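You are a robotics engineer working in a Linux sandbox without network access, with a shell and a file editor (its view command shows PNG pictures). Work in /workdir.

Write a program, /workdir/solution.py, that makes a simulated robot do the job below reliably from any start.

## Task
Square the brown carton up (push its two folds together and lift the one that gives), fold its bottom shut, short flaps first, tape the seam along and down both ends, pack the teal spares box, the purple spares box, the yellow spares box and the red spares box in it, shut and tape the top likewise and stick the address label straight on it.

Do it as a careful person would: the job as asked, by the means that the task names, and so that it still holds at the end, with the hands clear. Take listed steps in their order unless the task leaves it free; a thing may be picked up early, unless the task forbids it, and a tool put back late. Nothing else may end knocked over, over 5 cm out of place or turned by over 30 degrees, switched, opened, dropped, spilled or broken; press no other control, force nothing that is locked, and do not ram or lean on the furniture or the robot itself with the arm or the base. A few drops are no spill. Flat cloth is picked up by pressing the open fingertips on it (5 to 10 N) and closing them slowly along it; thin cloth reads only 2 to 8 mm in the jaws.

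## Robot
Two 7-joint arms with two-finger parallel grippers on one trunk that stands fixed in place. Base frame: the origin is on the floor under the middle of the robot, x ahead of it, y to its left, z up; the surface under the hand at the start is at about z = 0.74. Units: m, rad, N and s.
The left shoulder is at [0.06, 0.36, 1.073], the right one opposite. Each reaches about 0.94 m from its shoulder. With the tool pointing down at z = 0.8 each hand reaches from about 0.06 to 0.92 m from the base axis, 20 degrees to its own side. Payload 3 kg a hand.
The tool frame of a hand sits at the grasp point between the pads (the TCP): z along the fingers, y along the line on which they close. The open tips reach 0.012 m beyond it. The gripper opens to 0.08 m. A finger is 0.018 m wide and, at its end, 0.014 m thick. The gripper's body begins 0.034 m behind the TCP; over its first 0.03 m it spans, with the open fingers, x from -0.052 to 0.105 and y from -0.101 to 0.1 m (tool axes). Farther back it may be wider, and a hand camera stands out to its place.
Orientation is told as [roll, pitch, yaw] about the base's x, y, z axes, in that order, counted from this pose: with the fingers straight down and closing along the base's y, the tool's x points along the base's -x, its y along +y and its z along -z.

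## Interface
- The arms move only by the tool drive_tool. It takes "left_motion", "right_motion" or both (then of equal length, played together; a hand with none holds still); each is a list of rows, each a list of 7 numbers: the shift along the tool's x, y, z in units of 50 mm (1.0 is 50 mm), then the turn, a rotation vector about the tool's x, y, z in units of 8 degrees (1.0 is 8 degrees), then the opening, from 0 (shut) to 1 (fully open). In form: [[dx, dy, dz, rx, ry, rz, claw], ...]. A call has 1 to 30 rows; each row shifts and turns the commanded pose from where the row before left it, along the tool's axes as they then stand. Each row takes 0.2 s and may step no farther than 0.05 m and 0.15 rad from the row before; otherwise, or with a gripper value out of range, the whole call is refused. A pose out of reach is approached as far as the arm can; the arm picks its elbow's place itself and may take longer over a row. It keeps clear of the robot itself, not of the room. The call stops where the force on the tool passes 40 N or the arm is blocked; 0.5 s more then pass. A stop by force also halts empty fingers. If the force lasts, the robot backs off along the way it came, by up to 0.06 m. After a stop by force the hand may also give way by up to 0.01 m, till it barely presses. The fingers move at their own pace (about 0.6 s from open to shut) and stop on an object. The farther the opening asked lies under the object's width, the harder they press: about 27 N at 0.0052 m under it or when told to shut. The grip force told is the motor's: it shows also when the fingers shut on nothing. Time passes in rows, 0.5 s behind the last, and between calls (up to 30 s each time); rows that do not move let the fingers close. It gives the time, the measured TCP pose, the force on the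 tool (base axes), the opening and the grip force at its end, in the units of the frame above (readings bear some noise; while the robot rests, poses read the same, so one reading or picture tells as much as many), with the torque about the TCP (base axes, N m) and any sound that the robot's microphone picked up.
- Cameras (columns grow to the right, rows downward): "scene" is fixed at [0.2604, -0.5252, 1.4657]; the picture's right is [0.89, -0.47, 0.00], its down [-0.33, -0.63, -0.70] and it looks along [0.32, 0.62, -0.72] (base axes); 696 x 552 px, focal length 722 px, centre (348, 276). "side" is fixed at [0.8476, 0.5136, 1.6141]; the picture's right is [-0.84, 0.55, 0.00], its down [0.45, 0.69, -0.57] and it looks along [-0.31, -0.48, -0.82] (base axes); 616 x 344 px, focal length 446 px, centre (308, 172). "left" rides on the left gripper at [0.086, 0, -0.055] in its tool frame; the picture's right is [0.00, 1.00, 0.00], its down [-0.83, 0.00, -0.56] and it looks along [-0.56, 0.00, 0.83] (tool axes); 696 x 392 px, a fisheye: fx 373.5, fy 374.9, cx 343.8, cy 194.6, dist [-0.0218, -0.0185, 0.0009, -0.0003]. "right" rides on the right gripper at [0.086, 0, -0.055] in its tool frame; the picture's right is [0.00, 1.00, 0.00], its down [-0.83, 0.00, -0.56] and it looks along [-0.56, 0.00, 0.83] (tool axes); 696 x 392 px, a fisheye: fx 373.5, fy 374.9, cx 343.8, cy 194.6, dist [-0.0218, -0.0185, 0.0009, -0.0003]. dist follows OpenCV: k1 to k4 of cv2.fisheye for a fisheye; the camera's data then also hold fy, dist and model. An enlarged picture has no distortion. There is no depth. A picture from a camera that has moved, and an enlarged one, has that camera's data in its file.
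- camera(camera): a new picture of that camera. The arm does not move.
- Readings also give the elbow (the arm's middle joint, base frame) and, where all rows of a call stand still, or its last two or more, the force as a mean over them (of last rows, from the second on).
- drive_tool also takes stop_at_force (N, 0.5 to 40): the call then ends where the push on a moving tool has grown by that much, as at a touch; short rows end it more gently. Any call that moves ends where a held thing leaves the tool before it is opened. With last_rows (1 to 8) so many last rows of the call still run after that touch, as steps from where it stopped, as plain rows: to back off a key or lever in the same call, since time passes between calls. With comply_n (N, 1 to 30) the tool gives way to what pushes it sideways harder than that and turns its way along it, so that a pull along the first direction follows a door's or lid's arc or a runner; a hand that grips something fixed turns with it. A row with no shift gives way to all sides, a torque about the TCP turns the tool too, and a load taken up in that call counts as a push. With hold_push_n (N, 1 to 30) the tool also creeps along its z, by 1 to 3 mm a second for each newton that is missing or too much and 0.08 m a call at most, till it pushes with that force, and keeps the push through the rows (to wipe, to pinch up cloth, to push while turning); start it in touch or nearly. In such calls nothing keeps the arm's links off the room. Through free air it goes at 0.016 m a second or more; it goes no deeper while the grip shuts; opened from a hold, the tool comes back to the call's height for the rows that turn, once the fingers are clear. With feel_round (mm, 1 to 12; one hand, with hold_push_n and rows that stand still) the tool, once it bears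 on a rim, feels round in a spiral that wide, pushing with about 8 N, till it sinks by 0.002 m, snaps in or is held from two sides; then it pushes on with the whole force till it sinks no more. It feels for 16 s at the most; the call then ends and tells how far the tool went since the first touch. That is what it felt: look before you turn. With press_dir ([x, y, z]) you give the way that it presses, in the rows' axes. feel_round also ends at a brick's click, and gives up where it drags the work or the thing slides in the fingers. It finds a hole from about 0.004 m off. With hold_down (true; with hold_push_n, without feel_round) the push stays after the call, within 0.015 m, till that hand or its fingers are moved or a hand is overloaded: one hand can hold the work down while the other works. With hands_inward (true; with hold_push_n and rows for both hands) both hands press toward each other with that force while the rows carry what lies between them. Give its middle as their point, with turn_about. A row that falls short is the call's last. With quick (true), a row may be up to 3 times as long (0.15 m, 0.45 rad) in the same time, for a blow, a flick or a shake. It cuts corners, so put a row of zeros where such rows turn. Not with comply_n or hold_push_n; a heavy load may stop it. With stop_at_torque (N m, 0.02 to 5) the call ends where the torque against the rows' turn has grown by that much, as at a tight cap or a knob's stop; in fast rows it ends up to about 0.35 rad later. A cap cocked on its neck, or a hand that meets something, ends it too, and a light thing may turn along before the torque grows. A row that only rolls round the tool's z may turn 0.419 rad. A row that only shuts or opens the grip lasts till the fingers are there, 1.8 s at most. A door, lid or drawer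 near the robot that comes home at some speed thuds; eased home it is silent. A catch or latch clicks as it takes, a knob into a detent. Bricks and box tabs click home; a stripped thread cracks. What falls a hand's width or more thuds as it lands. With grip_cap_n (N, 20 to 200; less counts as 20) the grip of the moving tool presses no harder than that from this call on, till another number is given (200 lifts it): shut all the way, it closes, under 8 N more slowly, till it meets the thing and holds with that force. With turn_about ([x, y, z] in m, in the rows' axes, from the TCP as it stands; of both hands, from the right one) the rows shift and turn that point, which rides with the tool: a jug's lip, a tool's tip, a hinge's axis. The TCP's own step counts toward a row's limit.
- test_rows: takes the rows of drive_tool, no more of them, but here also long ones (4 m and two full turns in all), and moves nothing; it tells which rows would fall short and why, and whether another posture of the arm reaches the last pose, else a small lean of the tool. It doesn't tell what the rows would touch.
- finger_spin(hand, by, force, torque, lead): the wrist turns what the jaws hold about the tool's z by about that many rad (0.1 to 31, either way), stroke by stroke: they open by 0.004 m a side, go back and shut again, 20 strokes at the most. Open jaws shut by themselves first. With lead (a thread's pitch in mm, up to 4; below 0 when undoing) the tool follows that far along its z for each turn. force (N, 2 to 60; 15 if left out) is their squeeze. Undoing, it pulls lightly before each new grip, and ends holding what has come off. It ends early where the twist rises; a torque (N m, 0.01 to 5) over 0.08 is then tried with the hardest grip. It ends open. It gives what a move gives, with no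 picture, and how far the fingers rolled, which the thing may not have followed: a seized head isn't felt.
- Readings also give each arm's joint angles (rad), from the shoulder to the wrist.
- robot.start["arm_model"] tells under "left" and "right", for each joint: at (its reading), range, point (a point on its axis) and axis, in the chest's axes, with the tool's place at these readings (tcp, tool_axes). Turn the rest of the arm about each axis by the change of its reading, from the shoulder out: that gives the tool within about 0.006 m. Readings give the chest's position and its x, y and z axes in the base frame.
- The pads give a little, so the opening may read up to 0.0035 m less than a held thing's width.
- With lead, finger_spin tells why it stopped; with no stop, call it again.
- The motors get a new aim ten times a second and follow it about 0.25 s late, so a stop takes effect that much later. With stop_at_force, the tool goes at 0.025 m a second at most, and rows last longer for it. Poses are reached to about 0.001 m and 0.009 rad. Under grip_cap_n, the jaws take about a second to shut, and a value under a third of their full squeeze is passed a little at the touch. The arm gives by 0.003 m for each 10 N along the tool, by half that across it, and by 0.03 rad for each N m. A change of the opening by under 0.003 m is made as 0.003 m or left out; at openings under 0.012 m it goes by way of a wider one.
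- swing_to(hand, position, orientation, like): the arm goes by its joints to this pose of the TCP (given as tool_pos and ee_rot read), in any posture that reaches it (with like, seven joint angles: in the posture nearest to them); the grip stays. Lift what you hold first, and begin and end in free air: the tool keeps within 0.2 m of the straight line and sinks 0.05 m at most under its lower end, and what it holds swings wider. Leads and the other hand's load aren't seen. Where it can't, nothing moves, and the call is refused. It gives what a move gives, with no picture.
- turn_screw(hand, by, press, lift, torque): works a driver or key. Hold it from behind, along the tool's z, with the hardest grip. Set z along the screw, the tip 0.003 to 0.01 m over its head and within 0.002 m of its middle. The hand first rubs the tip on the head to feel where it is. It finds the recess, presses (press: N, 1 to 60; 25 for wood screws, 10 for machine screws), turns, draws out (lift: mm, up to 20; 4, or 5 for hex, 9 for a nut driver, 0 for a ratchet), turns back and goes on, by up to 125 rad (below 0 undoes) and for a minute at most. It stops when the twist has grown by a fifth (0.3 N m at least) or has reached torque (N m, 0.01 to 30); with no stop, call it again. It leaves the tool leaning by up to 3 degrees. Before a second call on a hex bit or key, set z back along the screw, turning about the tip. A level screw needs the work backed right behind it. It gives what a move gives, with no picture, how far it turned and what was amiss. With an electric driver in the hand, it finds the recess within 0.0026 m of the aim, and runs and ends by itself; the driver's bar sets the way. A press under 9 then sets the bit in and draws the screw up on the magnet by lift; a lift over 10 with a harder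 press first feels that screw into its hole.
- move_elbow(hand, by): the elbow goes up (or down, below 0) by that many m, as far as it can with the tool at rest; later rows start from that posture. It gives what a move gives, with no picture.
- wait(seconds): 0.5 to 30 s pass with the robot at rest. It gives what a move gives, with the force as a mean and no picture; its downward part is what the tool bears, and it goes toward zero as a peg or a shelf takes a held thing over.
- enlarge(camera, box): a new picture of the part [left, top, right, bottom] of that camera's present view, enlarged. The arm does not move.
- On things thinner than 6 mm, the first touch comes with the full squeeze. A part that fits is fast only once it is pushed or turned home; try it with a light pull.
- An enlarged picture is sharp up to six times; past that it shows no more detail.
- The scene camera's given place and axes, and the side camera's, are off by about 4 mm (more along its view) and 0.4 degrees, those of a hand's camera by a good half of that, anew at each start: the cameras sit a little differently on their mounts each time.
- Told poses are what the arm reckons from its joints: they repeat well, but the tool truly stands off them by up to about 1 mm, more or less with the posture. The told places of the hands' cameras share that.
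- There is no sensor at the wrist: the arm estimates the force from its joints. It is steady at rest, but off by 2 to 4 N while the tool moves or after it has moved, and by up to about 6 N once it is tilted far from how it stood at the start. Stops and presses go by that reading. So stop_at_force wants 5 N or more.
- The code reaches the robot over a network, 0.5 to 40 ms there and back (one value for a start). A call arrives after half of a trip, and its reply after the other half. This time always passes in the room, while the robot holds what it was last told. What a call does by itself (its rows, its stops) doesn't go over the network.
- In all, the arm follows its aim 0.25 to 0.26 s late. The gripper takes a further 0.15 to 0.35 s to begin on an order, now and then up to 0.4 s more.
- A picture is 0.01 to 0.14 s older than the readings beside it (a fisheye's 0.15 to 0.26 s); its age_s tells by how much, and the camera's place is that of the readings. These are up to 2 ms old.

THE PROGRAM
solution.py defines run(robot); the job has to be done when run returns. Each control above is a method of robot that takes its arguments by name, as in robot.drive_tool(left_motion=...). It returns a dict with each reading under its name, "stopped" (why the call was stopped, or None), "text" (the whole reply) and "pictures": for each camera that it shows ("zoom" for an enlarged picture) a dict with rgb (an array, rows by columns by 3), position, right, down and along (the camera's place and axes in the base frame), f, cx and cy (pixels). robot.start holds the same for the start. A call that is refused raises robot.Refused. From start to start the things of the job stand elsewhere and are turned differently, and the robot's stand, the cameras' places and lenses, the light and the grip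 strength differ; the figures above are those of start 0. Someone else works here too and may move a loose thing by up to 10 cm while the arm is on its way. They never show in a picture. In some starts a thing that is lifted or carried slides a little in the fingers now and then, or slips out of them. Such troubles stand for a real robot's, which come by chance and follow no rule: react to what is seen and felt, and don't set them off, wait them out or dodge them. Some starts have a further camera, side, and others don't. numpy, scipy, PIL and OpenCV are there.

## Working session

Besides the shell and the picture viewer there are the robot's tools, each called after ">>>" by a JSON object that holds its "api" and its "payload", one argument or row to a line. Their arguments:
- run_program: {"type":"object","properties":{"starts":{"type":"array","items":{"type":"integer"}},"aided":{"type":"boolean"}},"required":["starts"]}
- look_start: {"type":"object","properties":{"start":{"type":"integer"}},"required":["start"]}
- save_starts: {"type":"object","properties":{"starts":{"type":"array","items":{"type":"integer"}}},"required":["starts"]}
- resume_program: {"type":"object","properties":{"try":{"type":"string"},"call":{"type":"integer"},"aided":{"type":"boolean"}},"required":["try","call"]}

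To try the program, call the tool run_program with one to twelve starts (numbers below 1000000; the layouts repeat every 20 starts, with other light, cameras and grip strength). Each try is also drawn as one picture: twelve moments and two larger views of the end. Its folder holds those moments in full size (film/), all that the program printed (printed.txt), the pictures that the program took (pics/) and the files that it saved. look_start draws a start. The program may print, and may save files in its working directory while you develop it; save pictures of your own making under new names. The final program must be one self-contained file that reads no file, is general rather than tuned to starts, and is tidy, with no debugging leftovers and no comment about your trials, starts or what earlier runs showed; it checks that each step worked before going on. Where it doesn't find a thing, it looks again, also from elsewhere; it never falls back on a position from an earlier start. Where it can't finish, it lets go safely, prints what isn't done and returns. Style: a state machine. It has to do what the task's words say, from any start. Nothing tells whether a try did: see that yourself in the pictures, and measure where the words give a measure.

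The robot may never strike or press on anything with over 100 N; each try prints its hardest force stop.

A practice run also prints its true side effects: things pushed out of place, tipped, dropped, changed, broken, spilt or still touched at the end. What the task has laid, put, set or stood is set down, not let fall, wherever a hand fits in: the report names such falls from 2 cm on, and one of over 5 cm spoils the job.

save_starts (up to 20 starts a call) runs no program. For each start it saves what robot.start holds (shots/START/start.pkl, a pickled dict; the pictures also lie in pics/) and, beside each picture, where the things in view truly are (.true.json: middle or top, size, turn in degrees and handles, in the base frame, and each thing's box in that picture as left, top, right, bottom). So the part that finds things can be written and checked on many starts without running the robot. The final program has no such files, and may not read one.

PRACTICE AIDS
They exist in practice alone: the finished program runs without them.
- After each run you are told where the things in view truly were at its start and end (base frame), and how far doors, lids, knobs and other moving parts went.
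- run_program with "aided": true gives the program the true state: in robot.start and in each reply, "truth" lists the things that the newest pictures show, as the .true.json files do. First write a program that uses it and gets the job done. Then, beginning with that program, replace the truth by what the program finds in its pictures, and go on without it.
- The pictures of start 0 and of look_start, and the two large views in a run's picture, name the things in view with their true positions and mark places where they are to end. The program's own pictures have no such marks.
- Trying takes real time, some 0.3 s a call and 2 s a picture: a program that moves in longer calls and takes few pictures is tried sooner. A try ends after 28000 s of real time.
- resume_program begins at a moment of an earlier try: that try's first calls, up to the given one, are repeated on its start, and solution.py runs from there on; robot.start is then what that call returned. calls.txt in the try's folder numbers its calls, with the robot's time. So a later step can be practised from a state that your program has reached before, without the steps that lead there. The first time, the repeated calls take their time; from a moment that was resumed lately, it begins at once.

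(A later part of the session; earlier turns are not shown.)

```bash
cd /workdir; cat src/p2_vision.py
```

```text
# -------------------------------------------------------------------- vision

CAMERA = vec(0.086, 0.0, -0.055)        # a hand's camera in its tool frame
CAMERA_TILT = 34.3

COLOURS = {                             # hue, its tolerance, least and most saturation
    'brown': (-58, 13, 0.20, 0.70),
    'orange': (-60, 12, 0.47, 9.0),
    'yellow': (-79, 9, 0.30, 9.0),
    'red': (-5, 20, 0.20, 9.0),
    'teal': (178, 25, 0.12, 9.0),
    'purple': (64, 22, 0.18, 9.0),
}

CELL = 0.004                            # the grid on which things are searched
GRID = np.stack(np.meshgrid(np.arange(0.05, 1.15, CELL), np.arange(-0.85, 0.85, CELL),
                            indexing='ij'), -1)
BORDER = 56                             # cells round the grid that hold no thing's middle
PLACES = GRID[BORDER:-BORDER, BORDER:-BORDER]


def viewpoint(target, distance, yaw, tilt):
    """The goal from which the camera faces yaw and sees target, tilt off vertical."""
    R = rz(yaw) @ ry(CAMERA_TILT - 5 - tilt) @ DOWN
    sight = rz(yaw) @ vec(sin(tilt), 0, -cos(tilt))
    return Goal(target - distance * sight - R @ CAMERA, R, 1.0)


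def sample(image, uv):
    maps = uv.reshape(len(uv), -1, 2).astype(np.float32)
    found = cv2.remap(image, maps, None, cv2.INTER_LINEAR, borderValue=0)
    return found.reshape(uv.shape[:-1] + image.shape[2:])


def level(outline, z):
    return np.c_[outline, np.full(len(outline), z)]


def prism(outline, low, high):
    """The faces of an upright prism, each with four corners."""
    below, above = level(outline, low), level(outline, high)
    sides = np.stack([below, np.roll(below, 1, 0), np.roll(above, 1, 0), above], 1)
    top = [above[[k, k + 1, -k - 2, -k - 1]] for k in range(len(above) // 2 - 1)]
    return np.concatenate([sides, top])


def rectangle(x0, x1, y0, y1):
    return np.array([[x0, y0], [x1, y0], [x1, y1], [x0, y1]])


def circle(centre, radius, count=24):
    angles = np.linspace(0, 360, count, endpoint=False)
    return centre[:2] + radius * np.c_[cos(angles), sin(angles)]


class Eye:
    """A hand's camera: how it sits on its mount, and how it renders grey."""

    spread = vec(0.0025, 0.0025, 0.003, 0.25, 0.25, 0.25)

    def __init__(self):
        self.values = np.zeros(6)
        self.prior = np.zeros(6)
        self.grey = None


class View:
    """One picture of a hand's camera."""

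    def __init__(self, picture, eye, pose, width):
        self.picture, self.eye = picture, eye
        self.rgb = picture['rgb'].astype(np.float32)
        self.axes = np.array([picture[k] for k in ('right', 'down', 'along')]).T
        self.open = np.zeros(self.rgb.shape[:2], np.float32)
        self.open[3:-3, 3:-3] = 1
        for s in (1, -1):
            finger = prism(rectangle(-0.012, 0.011, s * (width / 2 - 0.003),
                                     s * (width / 2 + 0.028)), -0.034, TIP + 0.002)
            finger[..., 1] -= s * 0.01 * (abs(finger[..., 1]) > width / 2) * (finger[..., 2] > 0)
            self.open *= 1 - self.cover(finger @ pose[1].T + pose[0])
        shades = np.log(cv2.GaussianBlur(self.rgb, (0, 0), 0.8) + 6)
        if eye.grey is None:
            eye.grey = self.table_shade(shades)
        red, green, blue = np.moveaxis(shades - eye.grey, -1, 0)
        self.hue = np.degrees(np.arctan2(blue - green, red - green))
        self.saturation = np.hypot(blue - green, red - green)
        self.light = np.minimum(np.minimum(red, green), blue)
        self.masks = {}

    def table_shade(self, shades):
        uv = self.project(level(GRID[90:180:2, 90:340:2].reshape(-1, 2), TABLE))
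        found = sample(shades, uv[sample(self.open, uv) > 0.99])
        tint = np.ptp(found, axis=1)
        return np.median(found[tint < np.percentile(tint, 25) + 0.08], axis=0)

    def project(self, points):
        pic, mount = self.picture, self.eye.values
        q = (points - pic['position']) @ self.axes - mount[:3]
        q = q - np.cross(np.radians(mount[3:]), q)
        radius = np.maximum(np.hypot(q[..., 0], q[..., 1]), 1e-9)
        angle = np.minimum(np.arctan2(radius, q[..., 2]), 1.4)
        angle = angle * np.polyval([*pic['dist'][::-1], 1], angle ** 2)
        scale = (angle / radius)[..., None] * (pic['f'], pic['fy'])
        return q[..., :2] * scale + (pic['cx'], pic['cy'])

    def cover(self, faces):
        """Where in the picture these faces lie."""
        steps = np.linspace(0, 1, 6, endpoint=False)[:, None]
        rims = faces[:, :, None] + steps * (np.roll(faces, -1, 1) - faces)[:, :, None]
        covered = np.zeros(self.rgb.shape[:2], np.uint8)
        for rim in self.project(rims.reshape(len(faces), -1, 3)):
            cv2.fillPoly(covered, [np.round(rim * 16).astype(np.int32)], 1, shift=4)
        return covered.astype(np.float32)

    def mask(self, colour):
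        """How much each pixel has this colour: 1 or more where it has."""
        if colour not in self.masks:
            if colour == 'white':
                mask = self.light / 0.3
            elif colour == 'dim':
                mask = 1 - self.light / 0.3
            elif colour == 'dark':
                mask = np.clip(-self.light / 0.35, 0, 1) * (self.saturation < 0.2)
            else:
                hue, tolerance, least, most = COLOURS[colour]
                mask = ((abs(wrap(self.hue - hue)) < tolerance)
                        & (self.saturation > least) & (self.saturation < most))
            self.masks[colour] = mask.astype(np.float32)
        return self.masks[colour]


def around(point, radius):
    """The places within radius of a point."""
    return np.linalg.norm(PLACES - point[:2], axis=-1) < radius


def share(views, colour, points):
    """For each point, the share of the views showing it that show this colour there."""
    hits, seen = 0.0, 0.0
    for view in views:
        uv = view.project(points)
        shown = sample(view.open, uv)
        hits = hits + shown * np.clip(sample(view.mask(colour), uv), 0, 1)
        seen = seen + shown
    return np.where(seen > 0.5, hits / np.maximum(seen, 0.5), np.nan)


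class Thing:
    """A solid on the table. Its values are x, y, yaw and those that shape it."""

    yaws = np.arange(-90, 90, 5)
    shape = ()                          # (usual value, spread) of the further values

    def __init__(self, x=0.0, y=0.0, yaw=0.0):
        self.values = vec(x, y, yaw, *[usual for usual, _ in self.shape])
        self.prior = self.values.copy()
        self.spread = vec(0.02, 0.02, 10, *[spread for _, spread in self.shape])
        self.support = 0.0              # the share of its outline that was found
        self.base = TABLE               # the height of what it stands on
        self.dropped = False

    @property
    def frame(self):
        return Frame(*self.values[:3], self.base)

    def parts(self):
        """[(colour, faces)] in its own frame."""
        raise NotImplementedError

    def marks(self):
        """[(colour, points)]: where it shows which colour, to search by."""
        raise NotImplementedError

    def search(self, views, allowed):
        """Move to the allowed place where the marks agree best with the views."""
        maps, marks = {}, []
        for colour, points in self.marks():
            for point in points:
                key = colour, round(point[2] / 0.005) * 0.005
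                if key not in maps:
                    plane = np.dstack([GRID, np.full(GRID.shape[:2], self.base + key[1])])
                    maps[key] = np.nan_to_num(share(views, colour, plane), nan=0.4)
                marks.append((maps[key], point))
        rows, columns = PLACES.shape[:2]
        self.values[3:] = self.prior[3:]
        best = -1.0
        for yaw in self.yaws:
            total = np.zeros((rows, columns), np.float32)
            for found, point in marks:
                i, j = np.round(rz(yaw) @ point / CELL).astype(int)[:2] + BORDER
                total += found[i:i + rows, j:j + columns]
            total = cv2.blur(total, (3, 3)) * allowed / len(marks)
            cell = np.unravel_index(total.argmax(), total.shape)
            if total[cell] > best:
                best = total[cell]
                self.values[:3] = self.prior[:3] = *PLACES[cell], yaw


def agreement(thing, views):
    """In pixels, how far the thing's silhouette covers its colour and nothing else."""
    return sum(np.vdot(view.cover(thing.frame.to_base(faces)) * view.open,
                       np.minimum(view.mask(colour), 1) - 0.5)
               for view in views for colour, faces in thing.parts())


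def try_values(thing, views, which, choices, margin=0.0):
    """Give some of a thing's values the choice that agrees clearly better with the views."""
    best, best_score = thing.values[which].copy(), agreement(thing, views) + margin
    for choice in choices:
        thing.values[which] = choice
        score = agreement(thing, views)
        if score > best_score:
            best, best_score = choice, score
            thing.prior[which] = choice
    thing.values[which] = best


class Outline:
    """Points of one part's outline, matched to the edges that a view shows."""

    def __init__(self, thing, part, view, reach):
        self.thing, self.part, self.view = thing, part, view
        colour, faces = thing.parts()[part]
        faces = thing.frame.to_base(faces)
        corners = faces.shape[1]
        ends = view.project(faces)
        counts = (np.linalg.norm(np.roll(ends, -1, 1) - ends, axis=-1) // 6 + 1).astype(int)
        self.first = np.repeat(np.arange(counts.size), counts.ravel())
        self.second = self.first // corners * corners + (self.first + 1) % corners
        self.along = np.concatenate([(np.arange(n) + 0.5) / n for n in counts.ravel()])[:, None]
        uv = self.pixels()
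        run = self.pixels(0.01) - uv
        normal = run[:, ::-1] * (1, -1) / (np.linalg.norm(run, axis=1, keepdims=True) + 1e-9)
        covered = view.cover(faces)
        ahead, behind = (sample(covered, uv + 2.5 * s * normal) for s in (1, -1))
        self.normal = normal * np.sign(behind - ahead)[:, None]
        lines = uv[:, None] + np.arange(-reach - 3, reach + 4)[:, None] * self.normal[:, None]
        shown = (abs(behind - ahead) > 0.9) & (sample(view.open, lines).min(axis=1) > 0.99)
        self.shown = int(shown.sum())
        profile = sample(view.mask(colour), lines)
        n = 2 * reach + 1
        fall = sum(profile[:, k:k + n] - profile[:, k + 4:k + 4 + n] for k in range(3)) / 3
        offsets = np.arange(-reach, reach + 1)
        nearness = np.minimum(fall, 1) + 0.1 * fall - 0.25 * abs(offsets) / (reach + 3)
        self.edge = uv + offsets[nearness.argmax(axis=1), None] * self.normal
        for _ in range(2):
            self.edge = self.edge + self.halfway(self.edge)[:, None] * self.normal
        keep = shown & (fall.max(axis=1) > 0.5)
        for name in ('first', 'second', 'along', 'normal', 'edge'):
            setattr(self, name, getattr(self, name)[keep])

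    def halfway(self, uv):
        """How far out from uv the colour is halfway between inside and outside."""
        line = uv[:, None] + np.linspace(-2.5, 2.5, 11)[:, None] * self.normal[:, None]
        shades = sample(self.view.rgb, line)
        shades = shades - shades[:, -1:]
        inside = shades[:, :1]
        amount = (shades * inside).sum(-1) / ((inside ** 2).sum(-1) + 1e-3)
        return 5.5 * np.clip(amount, 0, 1).mean(axis=1) - 2.75

    def pixels(self, further=0.0):
        corners = self.thing.frame.to_base(self.thing.parts()[self.part][1]).reshape(-1, 3)
        a, b = corners[self.first], corners[self.second]
        return self.view.project(a + (self.along + further) * (b - a))

    def errors(self):
        return ((self.pixels() - self.edge) * self.normal).sum(axis=1)


def fit(things, views, eyes=(), reaches=(12, 6, 3, 3)):
    """Fit the things' outlines to the views, and with eyes, the cameras' mounts too."""
    unknowns = [(owner, k) for owner in (*things, *eyes) for k in range(len(owner.values))]
    for reach in reaches:
        outlines = [Outline(thing, part, view, reach) for thing in things
                    for part in range(len(thing.parts())) for view in views]
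        matched = [outline for outline in outlines if len(outline.edge)]
        for _ in range(2 if matched else 0):
            errors = [outline.errors() for outline in matched]
            slopes = []
            for owner, k in unknowns:
                owner.values[k] += 0.01 * owner.spread[k]
                slopes.append(np.concatenate([
                    o.errors() - e if owner in (o.thing, o.view.eye) else 0 * e
                    for o, e in zip(matched, errors)]) / 0.01)
                owner.values[k] -= 0.01 * owner.spread[k]
            slopes, errors = np.array(slopes), np.concatenate(errors)
            weights = 0.3 / (1 + (errors / (0.35 * reach)) ** 2)
            pull = vec(*[(o.prior[k] - o.values[k]) / o.spread[k] for o, k in unknowns])
            steps = np.linalg.solve((slopes * weights) @ slopes.T + np.eye(len(unknowns)),
                                    pull - slopes @ (weights * errors))
            for (owner, k), step in zip(unknowns, steps):
                owner.values[k] += step * owner.spread[k]
    for thing in things:
        own = [outline for outline in outlines if outline.thing is thing]
        thing.support = sum(len(o.edge) for o in own) / max(sum(o.shown for o in own), 20)
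```

```bash
cd /workdir; cat src/p3_things.py; cat dev/S dev/B dev/T; cat dev/harness.py
```

```text
# -------------------------------------------------------------------- things

HALF_LENGTH, HALF_WIDTH = 0.112, 0.082  # to the middle of the carton's boards
HALF_HEIGHT = 0.051                     # to the hinges of the long flaps
SHORT_DROP = 0.004                      # the short flaps are hinged this much lower
FLAP = 0.08
SKIN = 0.00175                          # half the thickness of the board
BOX_SIZES = {'teal': (0.075, 0.05, 0.04), 'purple': (0.07, 0.046, 0.042),
             'yellow': (0.048, 0.048, 0.032), 'red': (0.065, 0.04, 0.025)}
LABEL_LENGTH, LABEL_WIDTH = 0.114, 0.076
FEEDER_HEIGHT = 0.075
HANDLE = vec(-0.028, -0.017, 0.029)      # these five in the frame of the lying gun
ROLL = vec(0.037, 0.008, 0.029)
ROLLER = vec(0.141, -0.050, 0.029)
BLADE = vec(0.130, -0.0245, 0.029)
NOSE = vec(0.1535, -0.05, 0.0)
ROLLER_RADIUS = 0.0125


def lattice(x, y, z):
    return np.stack(np.meshgrid(x, y, z), -1).reshape(-1, 3)


def rim(x, y, z, count=3):
    """Points along the sides of a level rectangle with half sizes x and y."""
    corners = rectangle(-x, x, -y, y)
    steps = np.arange(count)[:, None, None] / count
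    return level((corners + steps * (np.roll(corners, 1, 0) - corners)).reshape(-1, 2), z)


class FlatCarton(Thing):
    """The carton as it comes; its folds lie at y = +-0.19."""

    yaws = np.arange(-60, 61, 3)
    blocks = [(-0.132, 0.132, -0.192, 0.192, 0.013)]
    middle = 0.0

    def parts(self):
        panels = [(0.0505, -0.192, 0.192, 0.008), (0.1313, -0.187, 0.027, 0.0135),
                  (0.13, 0.033, 0.187, 0.007), (0.1313, -0.027, 0.187, 0.005)]
        return [('brown', np.array([level(rectangle(-x, x, y0, y1), z)
                                    for x, y0, y1, z in panels]))]

    def marks(self):
        return [('brown', rim(0.122, 0.182, 0.01, 8))]


class Carton(Thing):
    """The squared carton, standing or lying with its working end towards the robot.

    Its further values are its skew and how far the four flaps of that end
    (two short, two long) are folded in. The other end is shut or stands open.
    """

    yaws = np.arange(-90, 90, 3)

    def __init__(self, frame, lying, shut, short=0.0, long=0.0, loose=10.0):
        self.lying, self.shut = lying, shut
        self.shape = [(0.0, 4.0)] + [(angle, loose) for angle in (short, short, long, long)]
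        super().__init__(*frame.origin[:2], frame.yaw)
        self.below = HALF_HEIGHT + (SKIN if shut else FLAP)
        self.middle = HALF_LENGTH + SKIN if lying else self.below
        above = HALF_HEIGHT + SKIN + FLAP * cos(min(short, long))
        x, y = HALF_LENGTH + SKIN, HALF_WIDTH + SKIN - FLAP * sin(min(long, 0))
        self.blocks = [(-above, self.below, -y, y, 2 * x) if lying
                       else (-x, x, -y, y, self.below + above)]

    @property
    def skew(self):
        return self.values[3]

    @property
    def flaps(self):
        return self.values[4:]

    @property
    def top(self):
        """The frame in the middle of the upper end, at the long flaps' hinges."""
        return self.frame.moved(z=self.middle + HALF_HEIGHT)

    def placed(self, points):
        if self.lying:
            points = points @ ry(-90).T
            points[..., 1] += (points[..., 2] + self.middle) * np.tan(np.radians(self.skew))
        else:
            points = points + points[..., 1:2] * vec(np.tan(np.radians(self.skew)), 0, 0)
        return points + self.middle * UP

    def parts(self):
        faces = []
        for k, out in enumerate((vec(1, 0, 0), vec(-1, 0, 0), vec(0, 1, 0), vec(0, -1, 0))):
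            away, half = (HALF_LENGTH, HALF_WIDTH) if k < 2 else (HALF_WIDTH, HALF_LENGTH)
            hinge, along = HALF_HEIGHT - SHORT_DROP * (k < 2), np.cross(UP, out)
            outer, wide, narrow = out * (away + SKIN), along * (half + SKIN), along * (half - 0.004)
            strips = [(outer - hinge * UP, 2 * hinge * UP, wide),
                      (outer + hinge * UP,
                       FLAP * (UP * cos(self.flaps[k]) - out * sin(self.flaps[k])), narrow)]
            if not self.shut:
                strips.append((outer - hinge * UP, -FLAP * UP, narrow))
            faces += [[a - w, a + w, a + run + w, a + run - w] for a, run, w in strips]
        if self.shut:
            faces.append(level(rectangle(-HALF_LENGTH, HALF_LENGTH, -HALF_WIDTH, HALF_WIDTH),
                               -HALF_HEIGHT))
        return [('brown', self.placed(np.array(faces)))]

    def marks(self):
        x, y = HALF_LENGTH - 0.004, HALF_WIDTH - 0.004
        heights = [0.006 - self.below, 0.0, HALF_HEIGHT - 0.006]
        if abs(self.flaps).max() < 20:
            heights.append(HALF_HEIGHT + FLAP - 0.015)
        return [('brown', self.placed(np.concatenate([rim(x, y, z, 2) for z in heights])))]


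class Box(Thing):
    """A spares box; its size is along x, y and z."""

    yaws = np.arange(-90, 90, 10)

    def __init__(self, colour, size):
        super().__init__()
        self.colour, self.size = colour, vec(*size)

    @property
    def blocks(self):
        x, y, z = self.size
        return [(-x / 2, x / 2, -y / 2, y / 2, z)]

    def stances(self):
        """The box lying on each of its faces."""
        x, y, z = BOX_SIZES[self.colour]
        return [Box(self.colour, size) for size in ((x, y, z), (x, z, y), (y, z, x))]

    def at(self, x, y, yaw):
        moved = Box(self.colour, self.size)
        moved.values[:] = moved.prior[:] = x, y, yaw
        return moved

    def parts(self):
        *sides, height = self.blocks[0]
        return [(self.colour, prism(rectangle(*sides), 0, height))]

    def marks(self):
        x, y, z = self.size
        return [(self.colour, rim(x / 2 - 0.005, y / 2 - 0.003, z - 0.004))]


class Label(Thing):
    """The label on its feeder; x points from its free end into the feeder."""

    yaws = np.arange(-180, 180, 6)
    blocks = [(-0.04, 0.086, -0.06, 0.06, FEEDER_HEIGHT),
              (-0.057, 0.0, -0.038, 0.038, FEEDER_HEIGHT)]

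    def parts(self):
        x, y = LABEL_LENGTH / 2, LABEL_WIDTH / 2
        return [('white', level(rectangle(-x, x, -y, y), FEEDER_HEIGHT)[None])]

    def marks(self):
        around = [(x, y) for x in (-0.01, 0.02, 0.05, 0.075) for y in (-0.048, 0.048)]
        around += [(0.072, y) for y in (-0.025, 0, 0.025)]
        return [('white', rim(0.051, 0.033, FEEDER_HEIGHT)),
                ('dark', level(np.array(around), FEEDER_HEIGHT))]


class Gun(Thing):
    """The tape gun on its side; x points from its handle to its roller."""

    yaws = np.arange(-180, 180, 5)
    blocks = [(-0.153, -0.02, -0.028, -0.006, 0.046), (-0.017, 0.091, -0.022, 0.038, 0.058),
              (0.007, 0.067, -0.046, 0.062, 0.058), (0.09, 0.154, -0.063, 0.0, 0.058)]

    def parts(self):
        y = HANDLE[1]
        return [('orange', prism(circle(ROLL, 0.054), 0.007, 0.0555)),
                ('red', level(circle(ROLL, 0.038), 0.0555)[None]),
                ('red', prism(rectangle(-0.1515, -0.022, y - 0.01, y + 0.01), 0.013, 0.045))]

    def marks(self):
        handle = np.c_[np.linspace(-0.145, -0.035, 8), np.full(8, HANDLE[1])]
        return [('orange', level(circle(ROLL, 0.046, 10), 0.055)),
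                ('red', level(circle(ROLL, 0.028, 6), 0.055)), ('red', level(handle, 0.04))]


class Leaflet(Thing):
    """The leaflet that leans back behind the work; its foot lies along y."""

    yaws = np.arange(-30, 31, 3)
    blocks = [(0.51 * (z - 0.033), 0.25, -0.21, 0.21, z) for z in np.linspace(0.033, 0.265, 8)]

    @staticmethod
    def on_sheet(points):
        return np.c_[points[:, 0] * sin(27), points[:, 1], points[:, 0] * cos(27)]

    def parts(self):
        return [('white', self.on_sheet(rectangle(0, 0.297, -0.21, 0.21))[None])]

    def marks(self):
        along = np.linspace(-0.2, 0.2, 11)
        sides = np.array([(0.035, -1), (0.035, 1), (0.07, -1), (0.07, 1)])
        return [('white', self.on_sheet(np.r_[np.c_[0 * along + 0.008, along], sides * (1, 0.203)])),
                ('dim', self.on_sheet(np.r_[np.c_[0 * along - 0.012, along], sides * (1, 0.222)]))]


def tape_shows(views, top):
    """True if tape covers the seam from both sides, all along and down both ends."""
    wall, across = HALF_LENGTH + SKIN, top.R[:, 1]
    stations = [(top(x), UP) for x in np.linspace(-0.1, 0.1, 9)]
    stations += [(top(s * wall, 0, -down), s * top.R[:, 0])
                 for s in (1, -1) for down in (0.015, 0.024, 0.033)]

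    def contrast(view, point, s):
        bands = point + s * np.linspace((0.004, 0.036), (0.013, 0.055), 5)[..., None] * across
        tape, board = np.median(sample(view.saturation, view.project(bands)), axis=0)
        return abs(tape - board)

    def faces(view, point, normal):
        sight = view.picture['position'] - point
        return sight @ normal > 0.25 * np.linalg.norm(sight)

    return all(any(contrast(view, point, s) > 0.07 for view in views if faces(view, point, normal))
               for point, normal in stations for s in (1, -1))


def area_inside(view, carton, box):
    """How much of a box's colour a view from above shows in the open carton."""
    points = lattice(np.arange(-0.1, 0.101, 0.004), np.arange(-0.072, 0.073, 0.004), [0.06])
    return np.nansum(share([view], box.colour, carton.frame.to_base(points))) * 0.004 ** 2


class Held(Thing):
    """A thing in a hand.

    Its values tell how it has slid along the tool's axes, turned about the
    tool's y, and sprung about its z.
    """

    def __init__(self, thing, hand, grasp, width):
        super().__init__()
        self.values, self.prior = np.zeros((2, 5))
        self.spread = vec(0.005, 0.001, 0.005, 10, 3)
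        self.thing, self.hand, self.grasp, self.width = thing, hand, grasp, width
        self.pose = grasp[:2]
        self.shapes = [(colour, (thing.frame.to_base(faces) - grasp.p) @ grasp.R)
                       for colour, faces in thing.parts()]

    @property
    def frame(self):
        return self

    def to_base(self, points):
        in_tool = points @ (ry(self.values[3]) @ rz(self.values[4])).T + self.values[:3]
        return in_tool @ self.pose[1].T + self.pose[0]

    def parts(self):
        return self.shapes

    def corrected(self, goal):
        """The goal that holds the thing as goal would, had it not slid."""
        x, _, z, turn, _ = self.values
        R = goal.R @ ry(-turn)
        return Goal(goal.p - R @ vec(x, 0, z), R, 0.0)
#!/bin/bash
# S [args of harness.main]: build and install the dev stub
cd /workdir; python3 src/build.py; python3 -m pyflakes dev/sol.py 2>/dev/null
cat > solution.py <<EOT
import sys; sys.path.insert(0,'/workdir/dev')
import harness
def run(robot): harness.main(robot,$1)
EOT
python3 -c "import sys; sys.path.insert(0,'dev'); import sol"
#!/bin/bash
# brief log of the last N runs: troubles, misses, odd finds
cd /workdir; for d in $(ls -d runs/* | tail -${1:-1}); do echo "== $d $(grep -c . $d/trace.txt)"; awk '/^\[/{st=$0;next} /MISS (Carton\/So|Flat)/&&st~/stand_up/{next} /!!|END|MISS|MOVED|stopped|reach|elbow|Trace|Error|\[.[a-r]|\[.[t-z]|SLID/{ if(st!=last){printf "%s\n",st;last=st}; print substr($0,1,170)}' $d/log.txt | head -${2:-25}; done
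#!/bin/bash
# T run start from to [q]: trace lines
cd /workdir; awk -v a=$3 -v b=$4 '$1>=a&&$1<=b' runs/$(printf %03d $1)_start$2/trace.txt | if [ -z "$5" ]; then sed -E 's/ q\[[^]]*\] el\[[^]]*\]//g'; else sed -E 's/F\[[^]]*\] T\[[^]]*\] //g'; fi | sed -E 's/^([0-9]+) [0-9]+s ([a-z_]+:[0-9]+>)?/\1 /; s/0\././g' | cut -c1-200
"""dev wrapper: logging, truth comparison, checkpoints"""
import sys,os,pickle,time,builtins,traceback,json
sys.path.insert(0,'/workdir/dev')
import sol
from sol import *
np.set_printoptions(precision=4,suppress=True,linewidth=220)
LOG=open('log.txt','a',buffering=1)
def log(*a): builtins.print(*a,file=LOG)
sol.print=lambda *a: (log('!!',*a),builtins.print(*a))
def r(v,n=3): return str(np.round(v,n).tolist()).replace(', ',' ')
WATCH=(); WATCHCAM=('scene',)
def watch(s,rep):
    T=s.T; f=vec(*T['brown carton']['centre']); out=f"carton{r(f)} {T['brown carton']['yaw']}/{T['brown carton'].get('tilt')}"
    g=s.fresh.get('red tape gun')
    if g:
        R=Rotation.from_euler('xyz',rep['right_ee_rot']).as_matrix(); p=vec(*rep['right_tool_pos'])
        out+=f" gun{r((vec(*g['centre'])-p)@R*1e3,0)} h{r((vec(*g['handles'][0])-p)@R*1e3,0)} w{rep['right_grip_width']} g{rep['right_gripper_force']} F{r(rep['right_force'],0)}"
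    return out
class Spy:
    def __init__(s,robot,n=0): s._r=robot; s.start=robot.start; s.Refused=robot.Refused; s.n=n; s.T={}; s.fresh={}; s.t=robot.start['time']; s.calls=open('trace.txt','a',buffering=1); s.note(robot.start)
    def note(s,rep):
        if rep.get('truth'):
            s.fresh={t['name']:t for t in rep['truth']}; s.T.update(s.fresh)
    def __getattr__(s,name):
        def f(**kw):
            if LIMIT and s.n>=LIMIT: raise Stop()
            rep=getattr(s._r,name)(**kw); s.n+=1; s.note(rep); s.t=rep.get('time',s.t)
            if name!='camera':
                fr=[x for x in traceback.extract_stack() if x.filename.endswith('sol.py') and x.name not in('move','go','both','run','travel','<lambda>')]
                hs=[h for h in HANDS if h+'_motion' in kw or kw.get('hand')==h] or HANDS
                heard=[l[7:] for l in rep['text'].split('\n') if l.startswith('heard')]
                line=f"{s.n} {s.t:.0f}s {'>'.join(f'{x.name}:{x.lineno}' for x in fr[-2:])} "+' '.join(f"{h[0].upper()}{r(rep[h+'_tool_pos'])} F{r(rep[h+'_force'],1)} T{r(rep[h+'_wrist_torque'],2)} w{rep[h+'_grip_width']} g{rep[h+'_gripper_force']} q{r(rep[h+'_joint angles'],1)} el{r(rep[h+'_elbow'],2)}" for h in hs)+f" {heard or ''} {rep['stopped'] or ''}"
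                s.calls.write(line+'\n')
                odd=[x for x in heard if set(x.replace(',',' ').split())-{'rip'}]
                if rep['stopped'] or odd or 'out of reach' in rep['text']: log('   ',s.n,f"{fr[-1].name}:{fr[-1].lineno}",name,odd or '',(rep['stopped'] or '')[:100],[l[:150] for l in rep['text'].split('\n') if 'out of reach' in l] or '')
                if WATCH and fr[-1].name in WATCH:
                    for cam in WATCHCAM: q=s._r.camera(camera=cam); s.note(q)
                    s.n+=len(WATCHCAM); log('   W',s.n,fr[-1].name,watch(s,rep))
                if rep['left_elbow'][1]>0.45: log('    elbow',s.n,rep['left_elbow'])
            return rep
        return f
def name(t): return t.colour if isinstance(t,Box) else type(t).__name__+('' if not isinstance(t,Carton) else '/'+'SL'[t.lying]+'os'[t.shut])
def versus(t,T):
    try:
        if isinstance(t,FlatCarton): c=T['brown carton']; yaw=c['yaw']+90; P=vec(*c['centre'])+rz(yaw)@vec(0,-.08,0); per=360
        elif isinstance(t,Carton):
            f=vec(*T['brown carton']['centre']); k=T.get('brown carton back wall'); fl=' '.join(''.join(w[0] for w in n.split()[2:4])+f"={v['now']:.0f}" for n,v in T.items() if 'now' in v and 'carton' in n and abs(v['now'])>.5)
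            if k is None: return f" true front {r(f)} yaw {T['brown carton']['yaw']} {fl}"
            P=(f+k['centre'])/2; return f" err{r((t.values[:2]-P[:2])*1e3,1)} z{P[2]:.3f} yaw {T['brown carton']['yaw']} {fl}"
        elif isinstance(t,Box): c=T[t.colour+' spares box']; yaw=c['yaw']+90; P=vec(*c['centre']); per=90 if t.colour=='yellow' else 180
        elif isinstance(t,Label): c=T['address label']; yaw=c['yaw']+90; P=vec(*c['centre']); per=360
        elif isinstance(t,Gun): c=T['red tape gun']; yaw=c['yaw']; P=vec(*c['centre']); per=360
        else: return ''
        return f" err{r([*((t.values[:2]-P[:2])*1e3),wrap(t.values[2]-yaw,per)],1)}"
    except KeyError: return ''
def desc(t,T): return f"{name(t)}{r(t.values[:2])} {r(t.values[2:],0 if len(t.values)>3 else 1)} s{t.support:.2f}{versus(t,T)}"
_ai=sol.area_inside
def _area(v,c,b):
    a=_ai(v,c,b); log('      area',b.colour,round(a*1e6)); return a
sol.area_inside=_area
_fit=sol.fit
def _f(things,*a,**k):
    _fit(things,*a,**k)
    if sys._getframe(1).f_code.co_name=='finish': log('      LABEL',desc(things[0],{}))
sol.fit=_f
class Stop(BaseException): pass
STATES=[n for n,f in vars(Job).items() if callable(f)]; STATES=STATES[STATES.index('survey'):]
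class DevJob(Job):
    until=None
    def shoot(s,*hands):
        v=Job.shoot(s,*hands[:1]); s.T=dict(s.robot.fresh)
        for h in hands[1:]: v+=Job.shoot(s,h); s.T.update(s.robot.fresh)
        for i,(h,x) in enumerate(zip(hands,v)): pickle.dump((x.picture,s.eyes[h].values.copy(),s.eyes[h].grey,s.arms.pose(h),s.arms.width(h),s.T),open(f'view{s.robot.n-len(hands)+i+1:03d}.pkl','wb')) if SAVE else 0
        return v
    def find(s,t,views):
        ok=Job.find(s,t,views); v=versus(t,s.T)
        if not ok or isinstance(t,Carton) or t.support<0.75: log('    ',s.robot.n,'find' if ok else 'MISS',desc(t,s.T if ok else {}))
        return ok
    def still_there(s,t,views):
        ok=Job.still_there(s,t,views); log('    ',s.robot.n,'near' if ok else 'MOVED',desc(t,s.T)); return ok
    def check_hold(s,*views):
        Job.check_hold(s,*views); h=s.held; e=''
        t=s.T.get('red tape gun' if isinstance(h.thing,Gun) else h.thing.colour+' spares box')
        if t:
            c=h.thing.frame(z=h.thing.size[2]/2) if isinstance(h.thing,Box) else h.thing.frame(0,0,.029)
            e=f"true{r(((vec(*t['centre'])-h.pose[0])@h.pose[1]-(c-h.grasp.p)@h.grasp.R)*1e3,0)} tilt{t.get('tilt')}"
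        log('    ',s.robot.n,'SLID' if abs(h.values[3])>5 or abs(h.values[:3]).max()>.006 or h.support<.6 else 'held',name(h.thing),r(h.values*[1e3,1e3,1e3,1,1],1),f's{h.support:.2f}',e)
    def choose_place(s):
        p=Job.choose_place(s); log('     place',r(p.origin[:2]),*[r(e.values*[1e3,1e3,1e3,1,1,1],1) for e in s.eyes.values()],desc(s.leaflet,{})); return p
def wrapstate(n):
    def f(s,*a,**k):
        if not a and not k and sys._getframe(1).f_code.co_name=='run':
            log(f'[{s.robot.n}|{s.robot.t:.0f}s] {n}')
            d={k:v for k,v in vars(s).items() if k not in('robot','arms','survey')}; pickle.dump((n,d,s.arms.aim,s.arms.grip),open(f'ck{s.robot.n:03d}.pkl','wb'))
            if n==s.until: raise Stop()
        return getattr(Job,n)(s,*a,**k)
    f.__name__=n; return f
for n in STATES: setattr(DevJob,n,wrapstate(n))
SAVE=True
def main(robot,ck=None,until=None,state=None,watch=(),cams=('scene',),limit=None):
    global WATCH,WATCHCAM,LIMIT; WATCH=watch; WATCHCAM=cams; LIMIT=limit
    n=int(ck[-7:-4]) if ck else 0
    job=DevJob(Spy(robot,n)); job.until=until
    if ck:
        st,d,job.arms.aim,job.arms.grip=pickle.load(open(ck,'rb')); vars(job).update(d); job.survey=getattr(job,state or st)
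    try: job.run()
    except Stop: pass
    except Exception: log(traceback.format_exc()); raise
    log('END done',job.done,{k:v for k,v in job.visits.items() if v>2},f'{job.robot.t:.0f}s')
```

```bash
cd /workdir; dev/T 88 3 195 208 q; tail -12 runs/088_start3/log.txt | cut -c1-260; cat dev/kin.py; cat dev/k6.py | head -40; cat dev/ed.py
```

```text
195 rest:241 R[.54 -.3 1.09] w.0799 g.1 q[-.1 -.2 .2 2.2 .0 1.1 .1] el[.07 -.34 1.4]  
196 look:1227 L[.545 .055 1.201] w.0797 g.0 q[.5 .0 .1 1.7 .0 1.4 -1.1] el[.14 .31 1.39] R[.518 -.244 1.202] w.0799 g.1 q[.1 -.3 .1 2.1 .1 1.4 -1.3] el[.05 -.35 1.4]  
199 rest:241 L[.54 .301 1.09] w.0797 g.1 q[.2 -.2 -.1 2.2 -.0 1.1 .1] el[.08 .36 1.4]  
200 rest:241 R[.54 -.3 1.09] w.0799 g.0 q[-.1 -.2 .2 2.3 .0 1.1 .1] el[.08 -.35 1.4]  
201 turn_over:1572 L[.473 .12 1.076] w.0797 g.0 q[.7 -.3 -.2 2.5 -.2 .7 -2.7] el[.05 .39 1.4] R[.596 -.257 1.076] w.0799 g.1 q[-.1 .1 .2 2.0 .2 1.2 .4] el[.16 -.35 1.38]  
202 turn_over:1572 L[.454 .065 1.071] w.0797 g.0 q[1.3 -.4 -.7 2.6 -.3 .4 -3.7] el[.09 .45 1.39] R[.613 -.244 1.072] w.0799 g.1 q[-.1 .2 .2 1.8 .4 1.4 .5] el[.2 -.36 1.37]  stopped in row 11 (left han
203 let_go:1207 L[.453 .07 1.068] w.0797 g.0 q[1.2 -.4 -.6 2.6 -.3 .4 -3.6] el[.08 .43 1.39] R[.608 -.249 1.074] w.0799 g.1 q[-.1 .1 .2 1.9 .3 1.3 .4] el[.18 -.36 1.38]  stopped in row 3 (left hand): 
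204 let_go:1207 L[.453 .066 1.07] w.0797 g.1 q[1.3 -.4 -.7 2.6 -.3 .4 -3.6] el[.09 .44 1.39] R[.612 -.245 1.071] w.0799 g.0 q[-.1 .2 .2 1.9 .4 1.3 .5] el[.19 -.36 1.37]  stopped in row 3 (left hand): 
205 let_go:1207 L[.452 .068 1.067] w.0797 g.2 q[1.3 -.4 -.7 2.6 -.4 .4 -3.5] el[.09 .44 1.39] R[.607 -.249 1.074] w.0799 g.0 q[-.1 .1 .2 1.9 .3 1.3 .4] el[.19 -.36 1.38]  
206 let_go:1210 L[.45 .068 1.067] w.0797 g.0 q[1.2 -.4 -.6 2.6 -.3 .4 -3.5] el[.08 .44 1.39] R[.608 -.249 1.077] w.0799 g.1 q[-.1 .1 .2 1.9 .3 1.3 .4] el[.19 -.36 1.38]  stopped in row 2 (left hand): 
     198 find Carton/So[0.532 -0.094] [30.0 3.0 88.0 88.0 83.0 81.0] s0.97 err[1.8 0.6] z0.871 yaw -151.0 fb=90 bb=90 rb=92 lb=97 bw=92 lw=88 rw=88 ft=1 bt=1
     198 MISS Carton/Ls[0.531 -0.094] [30.0 0.0 0.0 0.0 0.0 0.0] s0.37
    202 turn_over:1572 drive_tool  stopped in row 11 (left hand): the arm was blocked (forearm on something outside); the commanded pos 
!! lay_down: stopped in row 11 (left hand): the arm was blocked (forearm on something outside); the commanded pose is now the measured one
    203 let_go:1207 drive_tool  stopped in row 3 (left hand): the arm was blocked (forearm on something outside); the commanded pose 
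!! letting go: stopped in row 3 (left hand): the arm was blocked (forearm on something outside); the commanded pose is now the measured one
    204 let_go:1207 drive_tool  stopped in row 3 (left hand): the arm was blocked; the commanded pose is now the measured one 
!! letting go: stopped in row 3 (left hand): the arm was blocked; the commanded pose is now the measured one
    206 let_go:1210 drive_tool  stopped in row 2 (left hand): the arm was blocked (forearm on something outside); the commanded pose 
!! letting go: stopped in row 2 (left hand): the arm was blocked (forearm on something outside); the commanded pose is now the measured one
!! Not done: pack the boxes, fold its top shut, tape its top, stick the label on
END done 3 {} 475s
import numpy as np, pickle
from scipy.spatial.transform import Rotation as Rot
_s=pickle.load(open('/workdir/shots/19/start.pkl','rb'))
def _rot(a,t):
    K=np.array([[0,-a[2],a[1]],[a[2],0,-a[0]],[-a[1],a[0],0]]); return np.eye(3)+np.sin(t)*K+(1-np.cos(t))*K@K
class Arm:
    def __init__(s,h,start=_s):
        m=start['arm_model'][h]; s.q0=np.array(m['at']); s.lim=np.array(m['range']); o=np.array(start['chest position'])
        s.P=np.array(m['point'])+o; s.A=np.array(m['axis']); s.A/=np.linalg.norm(s.A,axis=1,keepdims=True)
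        s.t=np.array(m['tcp'])+o; s.R=np.array(m['tool_axes']).T; u,_,v=np.linalg.svd(s.R); s.R=u@v
    def fk(s,q):
        R=np.eye(3); t=np.zeros(3); P=[];Ax=[]
        for i in range(7):
            P.append(R@s.P[i]+t); Ax.append(R@s.A[i])
            Q=_rot(s.A[i],q[i]-s.q0[i]); t=t+R@(s.P[i]-Q@s.P[i]); R=R@Q
        return R@s.t+t,R@s.R,np.array(P),np.array(Ax)
    def ik(s,p,R,q,it=60,centre=0.15):
        q=np.array(q,float); mid=s.lim.mean(1); hw=(s.lim[:,1]-s.lim[:,0])/2
        for k in range(it):
            t,Q,P,Ax=s.fk(q); e=np.r_[p-t,0.3*Rot.from_matrix(R@Q.T).as_rotvec()]
            J=np.vstack([np.cross(Ax,t-P).T,0.3*Ax.T]); Ji=J.T@np.linalg.inv(J@J.T+1e-4*np.eye(6))
            x=(q-mid)/hw; g=-centre*x**5*(k<it-8)
            dq=Ji@e+(np.eye(7)-Ji@J)@g; n=np.abs(dq).max()
            q=np.clip(q+dq*min(1,0.3/max(n,1e-9)),s.lim[:,0],s.lim[:,1])
            if n<1e-4: break
        return q,np.linalg.norm(e)
    def margin(s,q): return np.minimum(q-s.lim[:,0],s.lim[:,1]-q).min()
    def sols(s,p,R,n=30,seed=0):
        rng=np.random.default_rng(seed); out=[]
        for _ in range(n):
            q,e=s.ik(np.array(p,float),R,rng.uniform(s.lim[:,0],s.lim[:,1])*[.6,.5,.6,1,1,1,1],it=120)
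            if e<2e-3 and all(np.abs(q-o).max()>0.8 for o in out): out.append(q)
        return sorted(out,key=lambda q:-s.margin(q))
ARM={h:Arm(h) for h in('left','right')}
from w import *
from kin import ARM
import json
A=ARM['right']; print(A.lim.T)
class R0:
    start={h+k:v for h in HANDS for k,v in (('_grip_width',.08),('_ee_rot',[0,0,0]),('_tool_pos',[.5,0,1]))}
def follow(goals,q):
    a=Arms(R0); a.aim['right']=goals[0][:2]; worst=(9,0); m=9
    for g in a.trail({'right':goals},.03,6)['right']:
        q,e=A.ik(g.p,g.R,q,it=25); worst=(min(worst[0],q[3]),max(worst[1],e)); m=min(m,A.margin(q))
    return q,'%.2f/%.2f/%.0f'%(worst[0],m,worst[1]*1e3)
for s in range(20):
    g=Gun(*np.load(f'gun{s}.npy')); g.values[2]=min(g.values[2],30); g.values[:2]=g.frame(.005)[:2]; out=[]
    for pl,shut in ((Frame(.535,-.09,31),False),(Frame(.535,-.09,27),True),(Frame(.484,-.17,28),False)):
        top=Carton(pl,False,shut).top; q=vec(-.2,.5,0,2.2,0,.4,-.4)
        lift=lifting(g,None); q,a=follow([on_handle(g),*lift],q)
        q,b=follow([lift[-1],gun_aloft(g),gun_at(top,.06,.04,10,y=-.18)],q)
        q,c=follow([gun_at(top,.06,.04,10,y=-.18),gun_at(top,.15,.03,0,y=-.05),gun_at(top,.15,-.03,5),gun_at(top,.115,-.046,5),gun_at(top,.115,.015,5),gun_at(top,-.108,.01,5),gun_at(top,-.108,.01,72),gun_at(top,-.122,-.046,72),gun_at(top,-.14,-.02,36,point=BLADE)],q)
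        e=gun_at(top,-.14,-.02,36,point=BLADE)
        q,d=follow([e,Goal(at_height(e.p,GUN_HEIGHT)),gun_aloft(g),lift[-1]._replace(p=lift[-1].p+.03*UP)],q)
        out+=[a,b,d]+([c] if s==0 else []) if not out or s==0 else []
    print(s,g.values.round(2),*out)
def sub(f,*pairs):
    p='/workdir/src/'+[x for x in __import__('os').listdir('/workdir/src') if x.startswith(f'p{f}_')][0]; s=open(p).read()
    for a,b in zip(pairs[::2],pairs[1::2]):
        assert s.count(a)==1,(s.count(a),a); s=s.replace(a,b)
    open(p,'w').write(s)
def between(f,a,b,new):
    p='/workdir/src/'+[x for x in __import__('os').listdir('/workdir/src') if x.startswith(f'p{f}_')][0]; s=open(p).read()
    assert s.count(a)==1,(s.count(a),a); i=s.index(a); j=s.index(b,i+1) if b else len(s); open(p,'w').write(s[:i]+new+s[j:])
```

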